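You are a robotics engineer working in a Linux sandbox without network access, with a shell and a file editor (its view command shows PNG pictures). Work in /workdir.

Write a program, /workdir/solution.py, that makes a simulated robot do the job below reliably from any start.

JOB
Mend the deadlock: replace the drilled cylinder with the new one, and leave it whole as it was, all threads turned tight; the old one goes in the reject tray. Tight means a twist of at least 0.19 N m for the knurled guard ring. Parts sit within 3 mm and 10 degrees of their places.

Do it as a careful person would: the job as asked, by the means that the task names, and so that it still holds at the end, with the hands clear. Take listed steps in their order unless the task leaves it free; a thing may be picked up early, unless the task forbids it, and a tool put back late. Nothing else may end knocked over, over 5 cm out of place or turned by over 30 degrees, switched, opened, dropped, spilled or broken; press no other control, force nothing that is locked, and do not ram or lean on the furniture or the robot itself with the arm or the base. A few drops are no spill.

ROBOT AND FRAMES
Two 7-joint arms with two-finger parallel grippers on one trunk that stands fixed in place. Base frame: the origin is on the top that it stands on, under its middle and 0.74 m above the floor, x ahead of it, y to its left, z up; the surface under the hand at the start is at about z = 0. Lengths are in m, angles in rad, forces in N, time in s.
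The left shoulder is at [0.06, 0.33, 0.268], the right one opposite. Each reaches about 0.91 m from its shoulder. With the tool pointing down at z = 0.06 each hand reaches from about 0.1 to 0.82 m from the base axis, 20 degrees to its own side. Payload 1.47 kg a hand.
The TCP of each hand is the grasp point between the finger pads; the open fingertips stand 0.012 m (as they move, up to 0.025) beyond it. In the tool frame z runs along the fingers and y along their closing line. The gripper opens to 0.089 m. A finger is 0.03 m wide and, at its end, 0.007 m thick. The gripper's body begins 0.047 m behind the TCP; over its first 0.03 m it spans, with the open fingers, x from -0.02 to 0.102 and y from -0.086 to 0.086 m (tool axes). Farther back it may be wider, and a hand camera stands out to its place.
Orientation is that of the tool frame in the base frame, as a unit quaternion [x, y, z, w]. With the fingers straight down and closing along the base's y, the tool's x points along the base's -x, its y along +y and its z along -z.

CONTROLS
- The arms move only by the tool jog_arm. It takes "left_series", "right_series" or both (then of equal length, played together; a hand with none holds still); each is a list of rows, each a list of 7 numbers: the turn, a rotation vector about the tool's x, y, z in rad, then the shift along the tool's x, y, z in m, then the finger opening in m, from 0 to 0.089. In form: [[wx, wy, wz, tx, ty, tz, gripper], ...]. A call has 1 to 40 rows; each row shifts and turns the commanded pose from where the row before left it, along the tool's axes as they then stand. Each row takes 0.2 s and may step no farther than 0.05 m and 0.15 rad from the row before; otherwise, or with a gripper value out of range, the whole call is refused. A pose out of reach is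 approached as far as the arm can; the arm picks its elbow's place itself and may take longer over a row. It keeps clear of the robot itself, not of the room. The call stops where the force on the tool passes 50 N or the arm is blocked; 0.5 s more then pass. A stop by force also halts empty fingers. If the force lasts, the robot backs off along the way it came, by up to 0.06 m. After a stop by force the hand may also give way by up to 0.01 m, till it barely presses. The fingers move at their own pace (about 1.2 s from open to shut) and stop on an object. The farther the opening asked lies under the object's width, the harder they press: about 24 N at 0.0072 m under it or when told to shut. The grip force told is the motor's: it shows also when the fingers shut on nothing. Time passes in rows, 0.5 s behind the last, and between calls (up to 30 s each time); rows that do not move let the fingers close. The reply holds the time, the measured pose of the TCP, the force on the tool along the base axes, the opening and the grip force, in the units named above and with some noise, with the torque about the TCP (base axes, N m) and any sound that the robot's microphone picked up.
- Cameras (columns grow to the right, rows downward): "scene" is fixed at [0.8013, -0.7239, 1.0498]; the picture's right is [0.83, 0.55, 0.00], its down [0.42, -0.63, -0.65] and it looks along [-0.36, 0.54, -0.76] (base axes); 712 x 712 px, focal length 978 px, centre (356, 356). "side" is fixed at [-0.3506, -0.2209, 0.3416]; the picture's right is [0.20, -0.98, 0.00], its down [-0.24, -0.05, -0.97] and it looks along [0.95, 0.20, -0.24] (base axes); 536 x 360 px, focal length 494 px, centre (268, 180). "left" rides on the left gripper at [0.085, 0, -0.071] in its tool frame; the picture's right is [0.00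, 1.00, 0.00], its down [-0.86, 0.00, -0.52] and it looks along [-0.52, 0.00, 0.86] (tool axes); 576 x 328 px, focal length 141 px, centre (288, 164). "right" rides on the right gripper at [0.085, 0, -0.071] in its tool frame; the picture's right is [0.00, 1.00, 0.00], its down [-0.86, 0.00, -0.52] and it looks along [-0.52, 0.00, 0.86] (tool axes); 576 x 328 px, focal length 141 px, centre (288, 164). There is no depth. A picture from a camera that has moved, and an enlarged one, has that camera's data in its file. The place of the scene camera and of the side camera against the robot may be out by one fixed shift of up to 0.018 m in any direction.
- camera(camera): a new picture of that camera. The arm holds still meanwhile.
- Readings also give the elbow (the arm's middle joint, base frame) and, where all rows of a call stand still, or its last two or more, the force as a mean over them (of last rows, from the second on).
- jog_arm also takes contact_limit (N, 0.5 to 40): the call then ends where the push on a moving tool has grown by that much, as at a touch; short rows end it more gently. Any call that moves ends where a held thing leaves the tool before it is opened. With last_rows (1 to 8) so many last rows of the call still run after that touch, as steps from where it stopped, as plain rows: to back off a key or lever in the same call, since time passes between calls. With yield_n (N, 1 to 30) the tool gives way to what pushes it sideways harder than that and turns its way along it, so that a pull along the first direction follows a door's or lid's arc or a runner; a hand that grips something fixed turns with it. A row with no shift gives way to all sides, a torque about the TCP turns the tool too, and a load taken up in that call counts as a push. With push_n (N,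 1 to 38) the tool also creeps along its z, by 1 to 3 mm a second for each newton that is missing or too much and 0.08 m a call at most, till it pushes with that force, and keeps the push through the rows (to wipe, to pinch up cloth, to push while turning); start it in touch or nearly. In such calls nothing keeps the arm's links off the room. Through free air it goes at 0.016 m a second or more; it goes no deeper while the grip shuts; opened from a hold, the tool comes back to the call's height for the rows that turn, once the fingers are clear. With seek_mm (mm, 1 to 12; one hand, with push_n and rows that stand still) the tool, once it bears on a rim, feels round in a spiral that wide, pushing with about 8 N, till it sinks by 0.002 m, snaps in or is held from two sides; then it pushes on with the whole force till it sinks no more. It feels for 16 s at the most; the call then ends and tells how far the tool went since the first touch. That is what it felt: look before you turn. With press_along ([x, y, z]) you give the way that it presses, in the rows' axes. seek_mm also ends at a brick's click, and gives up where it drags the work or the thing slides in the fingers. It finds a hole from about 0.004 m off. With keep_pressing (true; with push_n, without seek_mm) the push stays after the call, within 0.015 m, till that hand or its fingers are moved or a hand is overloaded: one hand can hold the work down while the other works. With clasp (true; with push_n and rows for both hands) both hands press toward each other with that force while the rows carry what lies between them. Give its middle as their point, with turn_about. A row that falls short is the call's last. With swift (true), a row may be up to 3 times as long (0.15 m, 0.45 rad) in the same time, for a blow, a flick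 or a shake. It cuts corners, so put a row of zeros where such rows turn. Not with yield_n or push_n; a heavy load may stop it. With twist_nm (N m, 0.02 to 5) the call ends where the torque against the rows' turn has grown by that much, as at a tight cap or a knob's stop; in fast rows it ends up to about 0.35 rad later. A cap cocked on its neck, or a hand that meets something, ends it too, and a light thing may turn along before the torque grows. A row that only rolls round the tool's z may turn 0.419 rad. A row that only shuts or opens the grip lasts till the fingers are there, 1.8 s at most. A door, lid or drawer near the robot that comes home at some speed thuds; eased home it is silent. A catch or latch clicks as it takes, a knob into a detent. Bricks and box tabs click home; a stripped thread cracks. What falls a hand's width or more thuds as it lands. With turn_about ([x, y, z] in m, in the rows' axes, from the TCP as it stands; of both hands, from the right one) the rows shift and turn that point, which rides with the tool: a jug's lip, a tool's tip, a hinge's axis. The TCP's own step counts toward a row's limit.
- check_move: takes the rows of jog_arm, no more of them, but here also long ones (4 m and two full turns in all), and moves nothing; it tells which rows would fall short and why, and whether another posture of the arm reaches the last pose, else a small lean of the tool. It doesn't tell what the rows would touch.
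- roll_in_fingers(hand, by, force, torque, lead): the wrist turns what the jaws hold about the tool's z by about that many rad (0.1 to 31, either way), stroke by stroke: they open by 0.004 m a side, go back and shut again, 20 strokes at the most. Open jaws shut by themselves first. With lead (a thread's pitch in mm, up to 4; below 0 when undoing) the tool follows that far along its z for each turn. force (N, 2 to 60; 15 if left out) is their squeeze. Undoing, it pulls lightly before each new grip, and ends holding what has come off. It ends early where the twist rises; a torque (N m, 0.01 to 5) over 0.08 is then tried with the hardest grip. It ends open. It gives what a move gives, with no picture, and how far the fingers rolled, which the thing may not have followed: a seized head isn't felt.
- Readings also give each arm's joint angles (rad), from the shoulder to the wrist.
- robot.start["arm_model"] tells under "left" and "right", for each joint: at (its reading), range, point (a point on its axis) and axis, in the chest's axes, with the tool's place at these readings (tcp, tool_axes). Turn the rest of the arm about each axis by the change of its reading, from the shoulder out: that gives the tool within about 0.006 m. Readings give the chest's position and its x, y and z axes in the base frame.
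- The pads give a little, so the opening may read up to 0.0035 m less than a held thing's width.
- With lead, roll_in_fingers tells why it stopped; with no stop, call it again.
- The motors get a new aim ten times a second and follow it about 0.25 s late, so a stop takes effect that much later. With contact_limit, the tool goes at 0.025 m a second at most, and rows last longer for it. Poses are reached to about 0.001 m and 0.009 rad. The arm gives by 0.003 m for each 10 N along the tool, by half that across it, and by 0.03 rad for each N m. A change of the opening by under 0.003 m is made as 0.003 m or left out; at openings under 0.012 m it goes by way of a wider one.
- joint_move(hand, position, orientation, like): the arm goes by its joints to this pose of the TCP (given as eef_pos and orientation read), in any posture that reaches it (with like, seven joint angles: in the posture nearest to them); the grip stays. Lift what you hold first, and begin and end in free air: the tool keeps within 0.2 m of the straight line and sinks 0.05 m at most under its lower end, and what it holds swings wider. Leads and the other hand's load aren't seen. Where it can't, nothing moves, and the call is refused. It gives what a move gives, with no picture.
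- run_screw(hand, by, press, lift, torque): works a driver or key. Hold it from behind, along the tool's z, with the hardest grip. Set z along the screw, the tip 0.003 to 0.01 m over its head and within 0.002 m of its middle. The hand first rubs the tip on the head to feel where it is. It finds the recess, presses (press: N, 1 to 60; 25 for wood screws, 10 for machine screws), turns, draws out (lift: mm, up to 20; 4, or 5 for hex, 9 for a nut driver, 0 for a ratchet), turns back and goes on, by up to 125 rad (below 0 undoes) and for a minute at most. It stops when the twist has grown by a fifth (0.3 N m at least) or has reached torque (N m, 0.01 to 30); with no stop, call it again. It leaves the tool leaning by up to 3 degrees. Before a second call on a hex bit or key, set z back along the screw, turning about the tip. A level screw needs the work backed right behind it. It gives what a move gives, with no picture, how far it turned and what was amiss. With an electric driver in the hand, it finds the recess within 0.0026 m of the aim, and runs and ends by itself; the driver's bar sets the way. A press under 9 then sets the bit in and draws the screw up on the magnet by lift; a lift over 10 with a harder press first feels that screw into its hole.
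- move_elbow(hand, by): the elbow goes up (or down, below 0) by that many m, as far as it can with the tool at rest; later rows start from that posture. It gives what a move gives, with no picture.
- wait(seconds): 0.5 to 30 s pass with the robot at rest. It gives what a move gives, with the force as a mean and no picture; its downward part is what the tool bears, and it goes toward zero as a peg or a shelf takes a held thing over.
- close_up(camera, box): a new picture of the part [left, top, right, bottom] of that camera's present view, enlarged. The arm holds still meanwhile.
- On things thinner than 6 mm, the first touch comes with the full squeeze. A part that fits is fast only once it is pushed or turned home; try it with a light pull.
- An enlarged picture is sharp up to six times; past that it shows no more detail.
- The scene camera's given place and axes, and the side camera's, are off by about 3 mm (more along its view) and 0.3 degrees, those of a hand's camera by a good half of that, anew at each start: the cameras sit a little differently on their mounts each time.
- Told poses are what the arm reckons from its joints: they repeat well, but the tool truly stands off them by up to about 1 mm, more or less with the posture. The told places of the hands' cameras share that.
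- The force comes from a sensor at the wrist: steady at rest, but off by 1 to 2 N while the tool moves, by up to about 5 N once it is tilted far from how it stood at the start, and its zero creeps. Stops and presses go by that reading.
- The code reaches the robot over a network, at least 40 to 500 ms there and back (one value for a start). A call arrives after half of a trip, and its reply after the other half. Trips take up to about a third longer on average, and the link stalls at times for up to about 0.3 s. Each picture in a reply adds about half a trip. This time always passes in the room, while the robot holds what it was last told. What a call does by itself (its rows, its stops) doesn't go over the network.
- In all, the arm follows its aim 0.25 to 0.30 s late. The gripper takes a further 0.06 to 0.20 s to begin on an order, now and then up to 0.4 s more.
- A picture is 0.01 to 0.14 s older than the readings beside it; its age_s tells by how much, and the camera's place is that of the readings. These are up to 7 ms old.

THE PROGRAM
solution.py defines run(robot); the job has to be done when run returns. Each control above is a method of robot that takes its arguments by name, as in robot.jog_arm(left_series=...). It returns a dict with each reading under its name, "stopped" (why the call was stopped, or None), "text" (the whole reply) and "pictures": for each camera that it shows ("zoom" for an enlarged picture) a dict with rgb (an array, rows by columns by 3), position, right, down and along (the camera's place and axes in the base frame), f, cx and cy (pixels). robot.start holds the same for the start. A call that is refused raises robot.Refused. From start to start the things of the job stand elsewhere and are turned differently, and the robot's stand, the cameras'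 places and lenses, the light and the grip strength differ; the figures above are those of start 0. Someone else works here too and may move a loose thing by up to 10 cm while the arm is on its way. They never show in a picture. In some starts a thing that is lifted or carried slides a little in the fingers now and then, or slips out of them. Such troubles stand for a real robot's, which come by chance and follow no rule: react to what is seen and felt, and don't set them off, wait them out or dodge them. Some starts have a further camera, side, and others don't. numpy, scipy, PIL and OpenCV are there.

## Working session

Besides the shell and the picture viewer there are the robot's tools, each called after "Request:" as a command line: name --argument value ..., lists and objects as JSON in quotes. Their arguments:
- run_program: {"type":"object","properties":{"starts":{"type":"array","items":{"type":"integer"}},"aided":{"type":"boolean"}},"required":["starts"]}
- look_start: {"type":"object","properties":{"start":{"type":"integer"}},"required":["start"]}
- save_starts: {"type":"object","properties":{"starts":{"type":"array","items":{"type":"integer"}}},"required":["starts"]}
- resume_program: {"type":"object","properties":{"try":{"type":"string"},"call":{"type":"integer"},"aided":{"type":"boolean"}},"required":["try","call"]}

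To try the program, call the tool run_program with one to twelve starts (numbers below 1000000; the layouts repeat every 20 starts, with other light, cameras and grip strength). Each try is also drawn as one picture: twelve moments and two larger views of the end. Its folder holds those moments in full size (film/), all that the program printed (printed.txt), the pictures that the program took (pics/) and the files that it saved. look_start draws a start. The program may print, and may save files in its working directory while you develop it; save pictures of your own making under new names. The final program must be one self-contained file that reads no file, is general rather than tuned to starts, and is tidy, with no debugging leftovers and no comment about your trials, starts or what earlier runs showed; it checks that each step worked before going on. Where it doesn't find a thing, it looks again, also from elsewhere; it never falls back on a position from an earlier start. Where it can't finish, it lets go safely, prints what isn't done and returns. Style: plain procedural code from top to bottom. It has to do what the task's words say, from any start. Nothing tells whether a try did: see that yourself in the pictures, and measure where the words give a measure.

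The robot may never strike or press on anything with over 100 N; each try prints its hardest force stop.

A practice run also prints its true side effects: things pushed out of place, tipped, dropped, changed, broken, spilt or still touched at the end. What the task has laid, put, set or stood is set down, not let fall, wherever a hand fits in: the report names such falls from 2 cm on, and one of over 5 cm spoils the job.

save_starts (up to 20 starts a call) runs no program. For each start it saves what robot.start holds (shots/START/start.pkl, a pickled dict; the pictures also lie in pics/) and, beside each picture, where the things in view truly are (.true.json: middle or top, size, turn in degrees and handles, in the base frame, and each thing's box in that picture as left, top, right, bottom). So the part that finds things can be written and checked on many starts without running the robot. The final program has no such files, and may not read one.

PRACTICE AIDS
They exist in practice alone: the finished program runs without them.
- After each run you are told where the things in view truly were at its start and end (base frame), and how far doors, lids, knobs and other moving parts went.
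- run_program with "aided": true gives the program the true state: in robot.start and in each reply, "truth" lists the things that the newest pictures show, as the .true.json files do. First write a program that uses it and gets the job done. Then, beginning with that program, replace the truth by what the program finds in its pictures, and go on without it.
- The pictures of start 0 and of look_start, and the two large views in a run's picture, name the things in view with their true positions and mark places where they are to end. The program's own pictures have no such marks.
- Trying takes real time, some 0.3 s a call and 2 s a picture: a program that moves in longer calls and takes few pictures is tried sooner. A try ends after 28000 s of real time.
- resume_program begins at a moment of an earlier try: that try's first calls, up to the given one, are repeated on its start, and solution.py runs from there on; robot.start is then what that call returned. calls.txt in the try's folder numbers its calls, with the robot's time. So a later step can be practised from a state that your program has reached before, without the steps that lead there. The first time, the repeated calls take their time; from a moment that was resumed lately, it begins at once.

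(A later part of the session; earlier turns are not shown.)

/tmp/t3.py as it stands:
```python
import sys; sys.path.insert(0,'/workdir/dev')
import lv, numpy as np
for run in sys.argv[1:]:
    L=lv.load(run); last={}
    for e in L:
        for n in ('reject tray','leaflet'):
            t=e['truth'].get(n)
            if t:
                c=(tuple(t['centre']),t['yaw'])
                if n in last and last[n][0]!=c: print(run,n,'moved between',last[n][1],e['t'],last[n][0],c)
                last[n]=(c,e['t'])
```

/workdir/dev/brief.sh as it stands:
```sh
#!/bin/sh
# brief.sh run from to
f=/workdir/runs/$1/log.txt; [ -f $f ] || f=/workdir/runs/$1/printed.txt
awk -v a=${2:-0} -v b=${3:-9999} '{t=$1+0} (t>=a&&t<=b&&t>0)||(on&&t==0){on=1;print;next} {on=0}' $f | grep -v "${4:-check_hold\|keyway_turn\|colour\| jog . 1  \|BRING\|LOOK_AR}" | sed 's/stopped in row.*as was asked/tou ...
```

Request:
run_program --starts '[20,21,22,24,25,27,30,31,32,33,34,38]' --aided true

```text
start 20: the program ran to its end; ended at 382 s after 185 calls; force stops 0; side effects: none; picture: runs/015_start20/film.png
truly, at the start (base frame, m): new cylinder middle [0.477, -0.18, 0.02], turned -101.0 degrees; knurled guard ring middle [0.45, -0.05, 0.059], turned 0.0 degrees; drilled cylinder middle [0.45, -0.052, 0.05], turned 0.0 degrees; door scrap top [0.25, -0.055, 0.004], turned 0.0 degrees; leaflet middle [0.536, 0.221, 0.133], turned -20.0 degrees; reject tray middle [0.25, -0.055, 0.015], turned 0.0 degrees
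truly, at the end (base frame, m): new cylinder middle [0.45, -0.051, 0.05], turned -3.0 degrees; knurled guard ring middle [0.45, -0.05, 0.059], turned -1.0 degrees; drilled cylinder middle [0.243, -0.06, 0.018], turned -115.0 degrees; door scrap top [0.253, -0.056, 0.004], turned 0.0 degrees; leaflet middle [0.536, 0.221, 0.133], turned -20.0 degrees; reject tray middle [0.253, -0.056, 0.015], turned 0.0 degrees
the deadlock is mended

start 21: the program ran to its end; ended at 514 s after 232 calls; force stops 0; side effects: none; picture: runs/015_start21/film.png
truly, at the start (base frame, m): new cylinder middle [0.362, -0.376, 0.02], turned 28.0 degrees; knurled guard ring middle [0.283, -0.212, 0.059], turned -45.0 degrees; drilled cylinder middle [0.282, -0.213, 0.05], turned -45.0 degrees; door scrap top [0.138, -0.074, 0.004], turned -45.0 degrees; leaflet middle [0.544, -0.127, 0.133], turned -57.0 degrees; reject tray middle [0.138, -0.074, 0.015], turned -45.0 degrees
truly, at the end (base frame, m): new cylinder middle [0.282, -0.213, 0.05], turned -46.0 degrees; knurled guard ring middle [0.283, -0.212, 0.059], turned -34.0 degrees; drilled cylinder middle [0.115, -0.047, 0.018], turned 162.0 degrees; door scrap top [0.109, -0.054, 0.004], turned -41.0 degrees; leaflet middle [0.544, -0.127, 0.133], turned -57.0 degrees; reject tray middle [0.109, -0.054, 0.015], turned -41.0 degrees
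the deadlock is mended

start 22: the program ran to its end; ended at 1202 s after 581 calls; force stops 0; side effects: none; picture: runs/015_start22/film.png
truly, at the start (base frame, m): new cylinder middle [0.36, -0.333, 0.02], turned -19.0 degrees; knurled guard ring middle [0.283, -0.212, 0.059], turned -45.0 degrees; drilled cylinder middle [0.282, -0.213, 0.05], turned -45.0 degrees; door scrap top [0.138, -0.074, 0.004], turned -45.0 degrees; leaflet middle [0.453, -0.082, 0.133], turned -48.0 degrees; reject tray middle [0.138, -0.074, 0.015], turned -45.0 degrees
truly, at the end (base frame, m): new cylinder middle [0.36, -0.333, 0.02], turned -19.0 degrees; hardened steel collar middle [0.334, -0.411, 0.008], turned -87.0 degrees; knurled guard ring middle [0.137, -0.072, 0.019], turned 4.0 degrees; drilled cylinder middle [0.154, -0.071, 0.047], turned -179.0 degrees; door scrap top [0.135, -0.07, 0.004], turned -43.0 degrees; reject tray middle [0.135, -0.07, 0.015], turned -43.0 degrees; leaflet middle [0.453, -0.082, 0.133], turned -48.0 degrees
the drilled cylinder was not found; not done: put the drilled cylinder in the reject tray, put the new cylinder in, put the collar back, screw the gua

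start 24: the program ran to its end; ended at 621 s after 317 calls; force stops 0; side effects: none; picture: runs/015_start24/film.png
truly, at the start (base frame, m): new cylinder middle [0.258, -0.422, 0.02], turned -148.0 degrees; knurled guard ring middle [0.354, -0.283, 0.059], turned -45.0 degrees; drilled cylinder middle [0.353, -0.284, 0.05], turned -45.0 degrees; door scrap top [0.209, -0.145, 0.004], turned -45.0 degrees; reject tray middle [0.209, -0.145, 0.015], turned -45.0 degrees; leaflet middle [0.626, -0.194, 0.133], turned -47.0 degrees
truly, at the end (base frame, m): new cylinder middle [0.353, -0.284, 0.05], turned -46.0 degrees; knurled guard ring middle [0.354, -0.283, 0.059], turned -40.0 degrees; drilled cylinder middle [0.213, -0.147, 0.024], turned -4.0 degrees; door scrap top [0.209, -0.144, 0.004], turned -45.0 degrees; reject tray middle [0.209, -0.144, 0.015], turned -45.0 degrees; leaflet middle [0.626, -0.194, 0.133], turned -47.0 degrees
the deadlock is mended

start 25: the program ran to its end; ended at 381 s after 185 calls; force stops 0; side effects: none; picture: runs/015_start25/film.png
truly, at the start (base frame, m): new cylinder middle [0.37, -0.402, 0.02], turned 172.0 degrees; knurled guard ring middle [0.283, -0.283, 0.059], turned -45.0 degrees; drilled cylinder middle [0.282, -0.284, 0.05], turned -45.0 degrees; door scrap top [0.138, -0.145, 0.004], turned -45.0 degrees; leaflet middle [0.378, -0.073, 0.133], turned -36.0 degrees; reject tray middle [0.138, -0.145, 0.015], turned -45.0 degrees
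truly, at the end (base frame, m): new cylinder middle [0.282, -0.284, 0.05], turned -47.0 degrees; knurled guard ring middle [0.283, -0.283, 0.059], turned -48.0 degrees; drilled cylinder middle [0.141, -0.129, 0.024], turned 11.0 degrees; door scrap top [0.138, -0.145, 0.004], turned -45.0 degrees; leaflet middle [0.378, -0.073, 0.133], turned -36.0 degrees; reject tray middle [0.138, -0.145, 0.015], turned -45.0 degrees
the deadlock is mended

start 27: the program ran to its end; ended at 373 s after 183 calls; force stops 0; side effects: none; picture: runs/015_start27/film.png
truly, at the start (base frame, m): new cylinder middle [0.383, -0.375, 0.02], turned 89.0 degrees; knurled guard ring middle [0.283, -0.212, 0.059], turned -45.0 degrees; drilled cylinder middle [0.282, -0.213, 0.05], turned -45.0 degrees; door scrap top [0.138, -0.074, 0.004], turned -45.0 degrees; leaflet middle [0.471, -0.053, 0.133], turned -62.0 degrees; reject tray middle [0.138, -0.074, 0.015], turned -45.0 degrees
truly, at the end (base frame, m): new cylinder middle [0.282, -0.213, 0.05], turned -46.0 degrees; knurled guard ring middle [0.283, -0.212, 0.059], turned -41.0 degrees; drilled cylinder middle [0.14, -0.072, 0.024], turned 3.0 degrees; door scrap top [0.138, -0.074, 0.004], turned -45.0 degrees; leaflet middle [0.471, -0.053, 0.133], turned -62.0 degrees; reject tray middle [0.138, -0.074, 0.015], turned -45.0 degrees
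the deadlock is mended

start 30: the program ran to its end; ended at 579 s after 271 calls; force stops 0; side effects: none; picture: runs/015_start30/film.png
truly, at the start (base frame, m): new cylinder middle [0.17, 0.066, 0.02], turned 87.0 degrees; knurled guard ring middle [0.25, 0.2, 0.059], turned -90.0 degrees; drilled cylinder middle [0.249, 0.2, 0.05], turned -90.0 degrees; door scrap top [0.245, 0.4, 0.004], turned -90.0 degrees; leaflet middle [0.539, 0.217, 0.133], turned -82.0 degrees; reject tray middle [0.245, 0.4, 0.015], turned -90.0 degrees
truly, at the end (base frame, m): new cylinder middle [0.249, 0.2, 0.05], turned -91.0 degrees; hardened steel collar middle [0.25, 0.2, 0.061], turned -81.0 degrees; knurled guard ring middle [0.25, 0.2, 0.059], turned -137.0 degrees; drilled cylinder middle [0.266, 0.399, 0.018], turned 85.0 degrees; door scrap top [0.246, 0.4, 0.004], turned -90.0 degrees; reject tray middle [0.246, 0.4, 0.015], turned -90.0 degrees; leaflet middle [0.539, 0.217, 0.133], turned -82.0 degrees
the deadlock is mended

start 31: the program ran to its end; ended at 928 s after 427 calls; force stops 1, the hardest at 50 N; side effects: none; picture: runs/015_start31/film.png
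truly, at the start (base frame, m): new cylinder middle [0.162, -0.041, 0.02], turned 106.0 degrees; knurled guard ring middle [0.25, 0.15, 0.059], turned -90.0 degrees; drilled cylinder middle [0.249, 0.15, 0.05], turned -90.0 degrees; door scrap top [0.245, 0.35, 0.004], turned -90.0 degrees; leaflet middle [0.476, 0.24, 0.133], turned -92.0 degrees; reject tray middle [0.245, 0.35, 0.015], turned -90.0 degrees
truly, at the end (base frame, m): new cylinder middle [0.177, -0.05, 0.014], turned 162.0 degrees; hardened steel collar middle [0.126, 0.1, 0.008], turned -126.0 degrees; knurled guard ring middle [0.259, -0.031, 0.015], turned 65.0 degrees; drilled cylinder middle [0.256, 0.346, 0.024], turned -136.0 degrees; door scrap top [0.246, 0.35, 0.004], turned -90.0 degrees; leaflet middle [0.476, 0.24, 0.133], turned -92.0 degrees
the new cylinder could not be brought to the lock; not done: put the new cylinder in, put the collar back, screw the guard ring tight

start 32: the program ran to its end; ended at 554 s after 275 calls; force stops 0; side effects: none; picture: runs/015_start32/film.png
truly, at the start (base frame, m): new cylinder middle [0.12, 0.077, 0.02], turned 102.0 degrees; knurled guard ring middle [0.25, 0.25, 0.059], turned -90.0 degrees; drilled cylinder middle [0.248, 0.25, 0.05], turned -90.0 degrees; door scrap top [0.245, 0.45, 0.004], turned -90.0 degrees; leaflet middle [0.5, 0.298, 0.133], turned -70.0 degrees; reject tray middle [0.245, 0.45, 0.015], turned -90.0 degrees
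truly, at the end (base frame, m): new cylinder middle [0.249, 0.25, 0.05], turned -91.0 degrees; knurled guard ring middle [0.25, 0.25, 0.059], turned -90.0 degrees; drilled cylinder middle [0.246, 0.446, 0.018], turned -150.0 degrees; door scrap top [0.246, 0.45, 0.004], turned -90.0 degrees; leaflet middle [0.5, 0.298, 0.133], turned -70.0 degrees; reject tray middle [0.246, 0.45, 0.015], turned -90.0 degrees
the deadlock is mended

start 33: the program ran to its end; ended at 368 s after 181 calls; force stops 0; side effects: none; picture: runs/015_start33/film.png
truly, at the start (base frame, m): new cylinder middle [0.181, -0.037, 0.02], turned -95.0 degrees; knurled guard ring middle [0.25, 0.15, 0.059], turned -90.0 degrees; drilled cylinder middle [0.249, 0.15, 0.05], turned -90.0 degrees; door scrap top [0.245, 0.35, 0.004], turned -90.0 degrees; leaflet middle [0.478, 0.072, 0.133], turned -76.0 degrees; reject tray middle [0.245, 0.35, 0.015], turned -90.0 degrees; door chain box middle [0.705, 0.71, 0.035], turned -97.0 degrees
truly, at the end (base frame, m): new cylinder middle [0.249, 0.15, 0.05], turned -92.0 degrees; knurled guard ring middle [0.25, 0.15, 0.059], turned -83.0 degrees; drilled cylinder middle [0.253, 0.348, 0.024], turned -153.0 degrees; door scrap top [0.246, 0.35, 0.004], turned -90.0 degrees; leaflet middle [0.497, 0.071, 0.133], turned -80.0 degrees; reject tray middle [0.246, 0.35, 0.015], turned -90.0 degrees
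the deadlock is mended

start 34: the program ran to its end; ended at 988 s after 487 calls; force stops 0; side effects: none; picture: runs/015_start34/film.png
truly, at the start (base frame, m): new cylinder middle [0.225, -0.046, 0.02], turned -5.0 degrees; knurled guard ring middle [0.2, 0.15, 0.059], turned -90.0 degrees; drilled cylinder middle [0.198, 0.15, 0.05], turned -90.0 degrees; door scrap top [0.195, 0.35, 0.004], turned -90.0 degrees; door viewer box middle [0.655, -0.4, 0.04], turned -83.0 degrees; leaflet middle [0.506, 0.253, 0.133], turned -72.0 degrees; reject tray middle [0.195, 0.35, 0.015], turned -90.0 degrees; door chain box middle [0.655, 0.71, 0.035], turned -97.0 degrees
truly, at the end (base frame, m): new cylinder middle [0.199, 0.15, 0.05], turned -91.0 degrees; hardened steel collar middle [0.2, 0.15, 0.061], turned -113.0 degrees; knurled guard ring middle [0.2, 0.15, 0.059], turned -94.0 degrees; drilled cylinder middle [0.213, 0.346, 0.024], turned -20.0 degrees; door scrap top [0.196, 0.35, 0.004], turned -90.0 degrees; door viewer box middle [0.655, -0.4, 0.04], turned -83.0 degrees; reject tray middle [0.196, 0.35, 0.015], turned -90.0 degrees; leaflet middle [0.506, 0.253, 0.133], turned -72.0 degrees
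the deadlock is mended

start 38: the program ran to its end; ended at 400 s after 206 calls; force stops 0; side effects: none; picture: runs/015_start38/film.png
truly, at the start (base frame, m): new cylinder middle [0.243, 0.04, 0.02], turned 85.0 degrees; knurled guard ring middle [0.25, 0.25, 0.059], turned -90.0 degrees; drilled cylinder middle [0.248, 0.25, 0.05], turned -90.0 degrees; door scrap top [0.245, 0.45, 0.004], turned -90.0 degrees; leaflet middle [0.492, 0.183, 0.133], turned -73.0 degrees; reject tray middle [0.245, 0.45, 0.015], turned -90.0 degrees
truly, at the end (base frame, m): new cylinder middle [0.249, 0.25, 0.05], turned -91.0 degrees; hardened steel collar middle [0.25, 0.25, 0.061], turned -82.0 degrees; knurled guard ring middle [0.25, 0.25, 0.059], turned -89.0 degrees; drilled cylinder middle [0.245, 0.465, 0.024], turned -76.0 degrees; door scrap top [0.245, 0.45, 0.004], turned -90.0 degrees; reject tray middle [0.245, 0.45, 0.015], turned -90.0 degrees; leaflet middle [0.502, 0.114, 0.133], turned -69.0 degrees
the deadlock is mended
```

```bash
cd /workdir; for d in runs/015_*; do echo "== $d"; grep -h "DROP\|READY.*after [0-9][0-9][0-9]\|not done" $d/log.txt | sed 's/  */ /g; s/DROP //' | cut -c1-60 | tr '\n' ';'; echo; grep -h "trying again\|did not go" $d/log.txt | grep -v "let slip" | sort | uniq -c | cut -c1-120; done; python /tmp/t3.py 015_start21 015_start33 015_start38 015_start22
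```

```text
== runs/015_start20
 150.8 drilled cylinder [-200. -4.7 24. ]; 226.7 collar [-76.6 78.3 7.5];
== runs/015_start21
 175.3 drilled cylinder [-157.7 3.2 24. ]; 230.9 drilled cylinder [-196. 17. 18.5]; 277.4 READY drilled cylinder tray after 118 s; 296.7 new cylinder [36.1 11.4 64. ]; 337.3 collar [13.7 12.3 51.5];
      1 the guard ring slipped out of the fingers; trying again
== runs/015_start22
 144.8 drilled cylinder [-129.6 9.2 20. ];the drilled cylinder was not found; not done: put the drille;
      1 something lay under the drilled cylinder; trying again
      9 the fingers did not find the drilled cylinder; trying again
== runs/015_start24
 93.8 guard ring [115. 10.6 14.7]; 145.9 READY guard ring bench after 111 s; 202.3 new cylinder [ 13.6 -25.8 64. ]; 300.3 new cylinder [ 131. -165.7 20. ]; 325.7 new cylinder [ 123. -174.5 20. ]; 376.3 new cylinder [ 124.5 -157.9 20. ]; 420.0 new cylinder [ 125. -159.2 20. ]; 494.4 READY new cylinder lock after 308 s;
== runs/015_start25
 125.7 collar [111.5 -42. 7.5];
== runs/015_start27
 136.3 collar [111.7 41.2 7.5];
== runs/015_start30
 114.1 guard ring [72.6 23.5 58.7]; 181.7 READY guard ring bench after 143 s; 218.2 drilled cylinder [-125.7 28.8 20. ]; 361.0 guard ring [17. 7.6 58.7]; 441.3 guard ring [35.3 9. 58.7]; 496.4 READY guard ring lock after 151 s;
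      1 the guard ring did not go on
== runs/015_start31
 99.8 guard ring [134.6 8.4 14.7]; 138.5 READY guard ring bench after 100 s; 202.7 new cylinder [26.8 -2.6 64. ]; 301.7 new cylinder [176.7 -98.4 20. ]; 393.0 new cylinder [180.4 -79.6 14.5];the new cylinder could not be brought to the lock; not done:;
      1 the fingers met something on their way to the new cylinder; trying again
== runs/015_start32
 139.9 drilled cylinder [-76.8 20.9 20. ]; 252.4 READY drilled cylinder tray after 125 s; 271.7 new cylinder [ 88.9 -34.7 64. ]; 430.9 READY new cylinder lock after 178 s;
      1 the fingers did not find the drilled cylinder; trying again
== runs/015_start33
 185.8 new cylinder [17.5 -1.2 64. ];
== runs/015_start34
 115.5 collar [149.3 126.4 7.5]; 199.1 new cylinder [62.7 19.6 64. ]; 280.4 new cylinder [74.9 20.4 64. ]; 408.2 new cylinder [175.6 1.2 14.5]; 488.5 new cylinder [75.3 19.6 64. ]; 534.4 new cylinder [173.7 35.6 14.5]; 859.2 READY new cylinder lock after 695 s;
      1 the fingers met something on their way to the new cylinder; trying again
      2 the new cylinder slipped out of the fingers; trying again
== runs/015_start38
 139.9 drilled cylinder [-159.4 12.3 24. ];
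      1 the drilled cylinder slipped out of the fingers; trying again
      1 the fingers did not find the collar; trying again
015_start21 reject tray moved between 162.5 180.7 ((0.138, -0.074, 0.015), -45.0) ((0.109, -0.053, 0.015), -40.0)
015_start21 reject tray moved between 212.6 246.2 ((0.109, -0.053, 0.015), -40.0) ((0.109, -0.054, 0.015), -41.0)
015_start33 leaflet moved between 41.6 106.2 ((0.478, 0.072, 0.133), -76.0) ((0.495, 0.079, 0.133), -81.0)
015_start33 reject tray moved between 158.6 167.4 ((0.245, 0.35, 0.015), -90.0) ((0.246, 0.35, 0.015), -90.0)
015_start33 leaflet moved between 259.7 273.1 ((0.495, 0.079, 0.133), -81.0) ((0.497, 0.071, 0.133), -80.0)
015_start38 leaflet moved between 41.0 98.7 ((0.492, 0.183, 0.133), -73.0) ((0.507, 0.188, 0.133), -77.0)
015_start38 leaflet moved between 297.4 309.2 ((0.507, 0.188, 0.133), -77.0) ((0.502, 0.114, 0.133), -69.0)
015_start22 reject tray moved between 135.3 150.5 ((0.138, -0.074, 0.015), -45.0) ((0.135, -0.072, 0.015), -43.0)
015_start22 reject tray moved between 621.6 628.8 ((0.135, -0.072, 0.015), -43.0) ((0.135, -0.071, 0.015), -43.0)
015_start22 reject tray moved between 744.3 750.0 ((0.135, -0.071, 0.015), -43.0) ((0.135, -0.07, 0.015), -43.0)
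```

```bash
cd /workdir && python /tmp/t3.py $(ls runs | grep "^011_") | grep leaflet; python /tmp/t3.py $(ls runs | grep "^015_") | grep leaflet | cut -c1-130;  dev/brief.sh 015_start38 30 110 "xxxx" | head -40
```

```text
015_start33 leaflet moved between 41.6 106.2 ((0.478, 0.072, 0.133), -76.0) ((0.495, 0.079, 0.133), -81.0)
015_start33 leaflet moved between 259.7 273.1 ((0.495, 0.079, 0.133), -81.0) ((0.497, 0.071, 0.133), -80.0)
015_start38 leaflet moved between 41.0 98.7 ((0.492, 0.183, 0.133), -73.0) ((0.507, 0.188, 0.133), -77.0)
015_start38 leaflet moved between 297.4 309.2 ((0.507, 0.188, 0.133), -77.0) ((0.502, 0.114, 0.133), -69.0)
 31.4 fit calibrate guard ring s=0.70 [248.8 250.4 59.2] dir 0.0 tilt 0.0 ERR [-1.2 0.4 0.2] yaw -90.0 tilt 0
 35.4 fit calibrate guard ring s=0.67 [250. 247.9 59.1] dir 0.0 tilt 0.0 ERR [-0. -2.1 0.1] yaw -90.0 tilt 0
 35.4 calibrate [250.1 249.5 0. ] -89.98 cam [1.5 0.3 0.2] tint 0.15
 35.4 plan_grip [242.5 43.9 57.3] wrist 2.10 lean 0.00 cost 0
 38.9 fit glance new cylinder s=0.77 [241.2 39.7 19.8] dir 0.0 tilt 0.0 ERR [-0.3 -0.5 -0.2] yaw 85.0 tilt 0
 38.9 colour new cylinder 0.31 True
 38.9 fit keyway_turn keyway s=0.75 [241.3 39.8 40. ] dir 83.6 tilt 90.0 ERR [-0.2 -0.3 20. ] yaw 85.0 tilt 0
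 38.9 BRING guard ring bench
 38.9 plan_grip [250.1 249.5 77.1] wrist 2.10 lean 0.00 cost 0
 41.0 fit glance guard ring s=0.67 [249.8 249.7 58.9] dir 0.0 tilt 0.0 ERR [-0.2 -0.3 -0.1] yaw -90.0 tilt 0
 41.0 PICK guard ring bench
 46.8 jog l 9 {'contact_limit': 8} [250.1 249.4 73.3] F [0.0, 0.1, -0.2] Tz 0.01 w 0.0721 0.0 q [-0.965, 1.098, -1.742] 
 48.1 jog l 1 [249.9 249.8 73.2] F [-0.5, 1.5, 0.0] Tz 0.01 w 0.0558 28.0 q [-0.965, 1.1, -1.742] 
 54.5 jog l 1 {'contact_limit': 8} [250.4 249.4 74.1] F [0.7, 0.1, 0.2] Tz -0.04 w 0.0547 28.4 q [-0.056, 0.749, 2.442] touch
 55.7 jog l 1 [250.4 249.4 74. ] F [0.3, 0.0, 0.0] Tz 0.0 w 0.0717 0.1 q [-0.056, 0.747, 2.443] 
 59.9 jog l 1 {'contact_limit': 8} [250.1 249.1 72.9] F [0.3, 0.1, 0.1] Tz 0.0 w 0.0717 0.0 q [-0.967, 1.091, -1.74] 
 61.3 jog l 1 [249.6 250. 73. ] F [-0.7, 2.3, 0.0] Tz 0.02 w 0.0558 28.1 q [-0.967, 1.093, -1.74] 
 67.7 jog l 1 {'contact_limit': 8} [249.8 250.2 73.9] F [0.7, -0.3, 0.4] Tz 0.03 w 0.0547 27.6 q [-0.035, 0.75, 2.431] touch
 68.9 jog l 1 [249.5 249.2 73.9] F [0.1, -0.2, 0.2] Tz 0.0 w 0.0717 0.0 q [-0.035, 0.75, 2.426] 
 72.9 jog l 1 {'contact_limit': 8} [249.6 249.3 73.5] F [0.0, -0.1, 0.0] Tz 0.0 w 0.0717 0.0 q [-0.965, 1.098, -1.744] 
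 74.3 jog l 1 [249.8 250.1 73.5] F [-0.4, 1.4, -0.2] Tz 0.03 w 0.0558 28.0 q [-0.963, 1.098, -1.752] 
 80.7 jog l 1 {'contact_limit': 8} [250. 250.2 74.4] F [-1.3, -0.1, 1.0] Tz 0.03 w 0.0547 28.3 q [-0.019, 0.752, 2.417] touch
 81.9 jog l 1 [250.1 250.2 74.4] F [0.1, 0.1, -0.4] Tz 0.0 w 0.0717 0.0 q [-0.019, 0.752, 2.417] 
 85.9 jog l 1 {'contact_limit': 8} [249.9 249.9 73. ] F [-0.3, 0.5, -0.1] Tz 0.01 w 0.0717 0.0 q [-0.956, 1.087, -1.754] 
 87.3 jog l 1 [249.8 249.8 72.9] F [0.1, 0.0, 0.0] Tz 0.02 w 0.0558 27.8 q [-0.955, 1.086, -1.747] 
 93.6 jog l 1 {'contact_limit': 8} [249.9 250.3 78.6] F [0.4, -0.3, -2.0] Tz 0.02 w 0.0547 27.7 q [-0.031, 0.777, 2.433] 
 95.5 jog l 2 {'contact_limit': 20} [249.6 250.4 112.5] F [0.2, 0.0, -2.2] Tz 0.0 w 0.0547 27.8 q [-0.021, 0.96, 2.426] 
 95.5 SET_DOWN guard ring bench
 95.5 plan_release [375.1 449.5 25.2] wrist 2.20 lean 0.01
 98.7 fit check_hold guard ring s=0.50 [375.1 448.7 59. ] dir 121.3 tilt 0.2 ERR [-0.9 -0.3 0. ] yaw -48.0 tilt 1
 98.7 fit check_hold guard ring s=0.51 [375.4 448.5 58.9] dir 139.6 tilt 0.8 ERR [-0.6 -0.5 -0.1] yaw -48.0 tilt 1
 98.7 check_hold news 0.8 hold [ 0.1 -0.7 10.4] tilt 0.5
 102.2 jog l 10 {'contact_limit': 3} [375.1 448.7 25. ] F [0.0, -0.2, -2.4] Tz 0.01 w 0.0547 27.7 q [0.017, 0.4, 2.189] touch
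 103.4 jog l 1 [375.2 448.8 25.1] F [0.0, -0.1, -0.3] Tz 0.01 w 0.0704 0.3 q [0.017, 0.4, 2.189] 
 105.0 plan_grip [374.6 448.1 25.2] wrist 2.20 lean 0.00 cost 0
 105.9 jog l 1 [374.5 448.5 115.4] F [-0.2, 0.1, 0.3] Tz 0.0 w 0.0887 0.0 q [-0.131, 0.738, 2.3] 
 105.9 fit glance guard ring s=0.59 [375.7 448.1 14.8] dir 0.0 tilt 0.0 ERR [-0.3 -0.9 -0.2] yaw -48.0 tilt 0
 105.9 READY guard ring bench after 67 s
 105.9 BRING collar bench
 105.9 plan_grip [250.1 249.5 79.1] wrist 2.20 lean 0.00 cost 2
```

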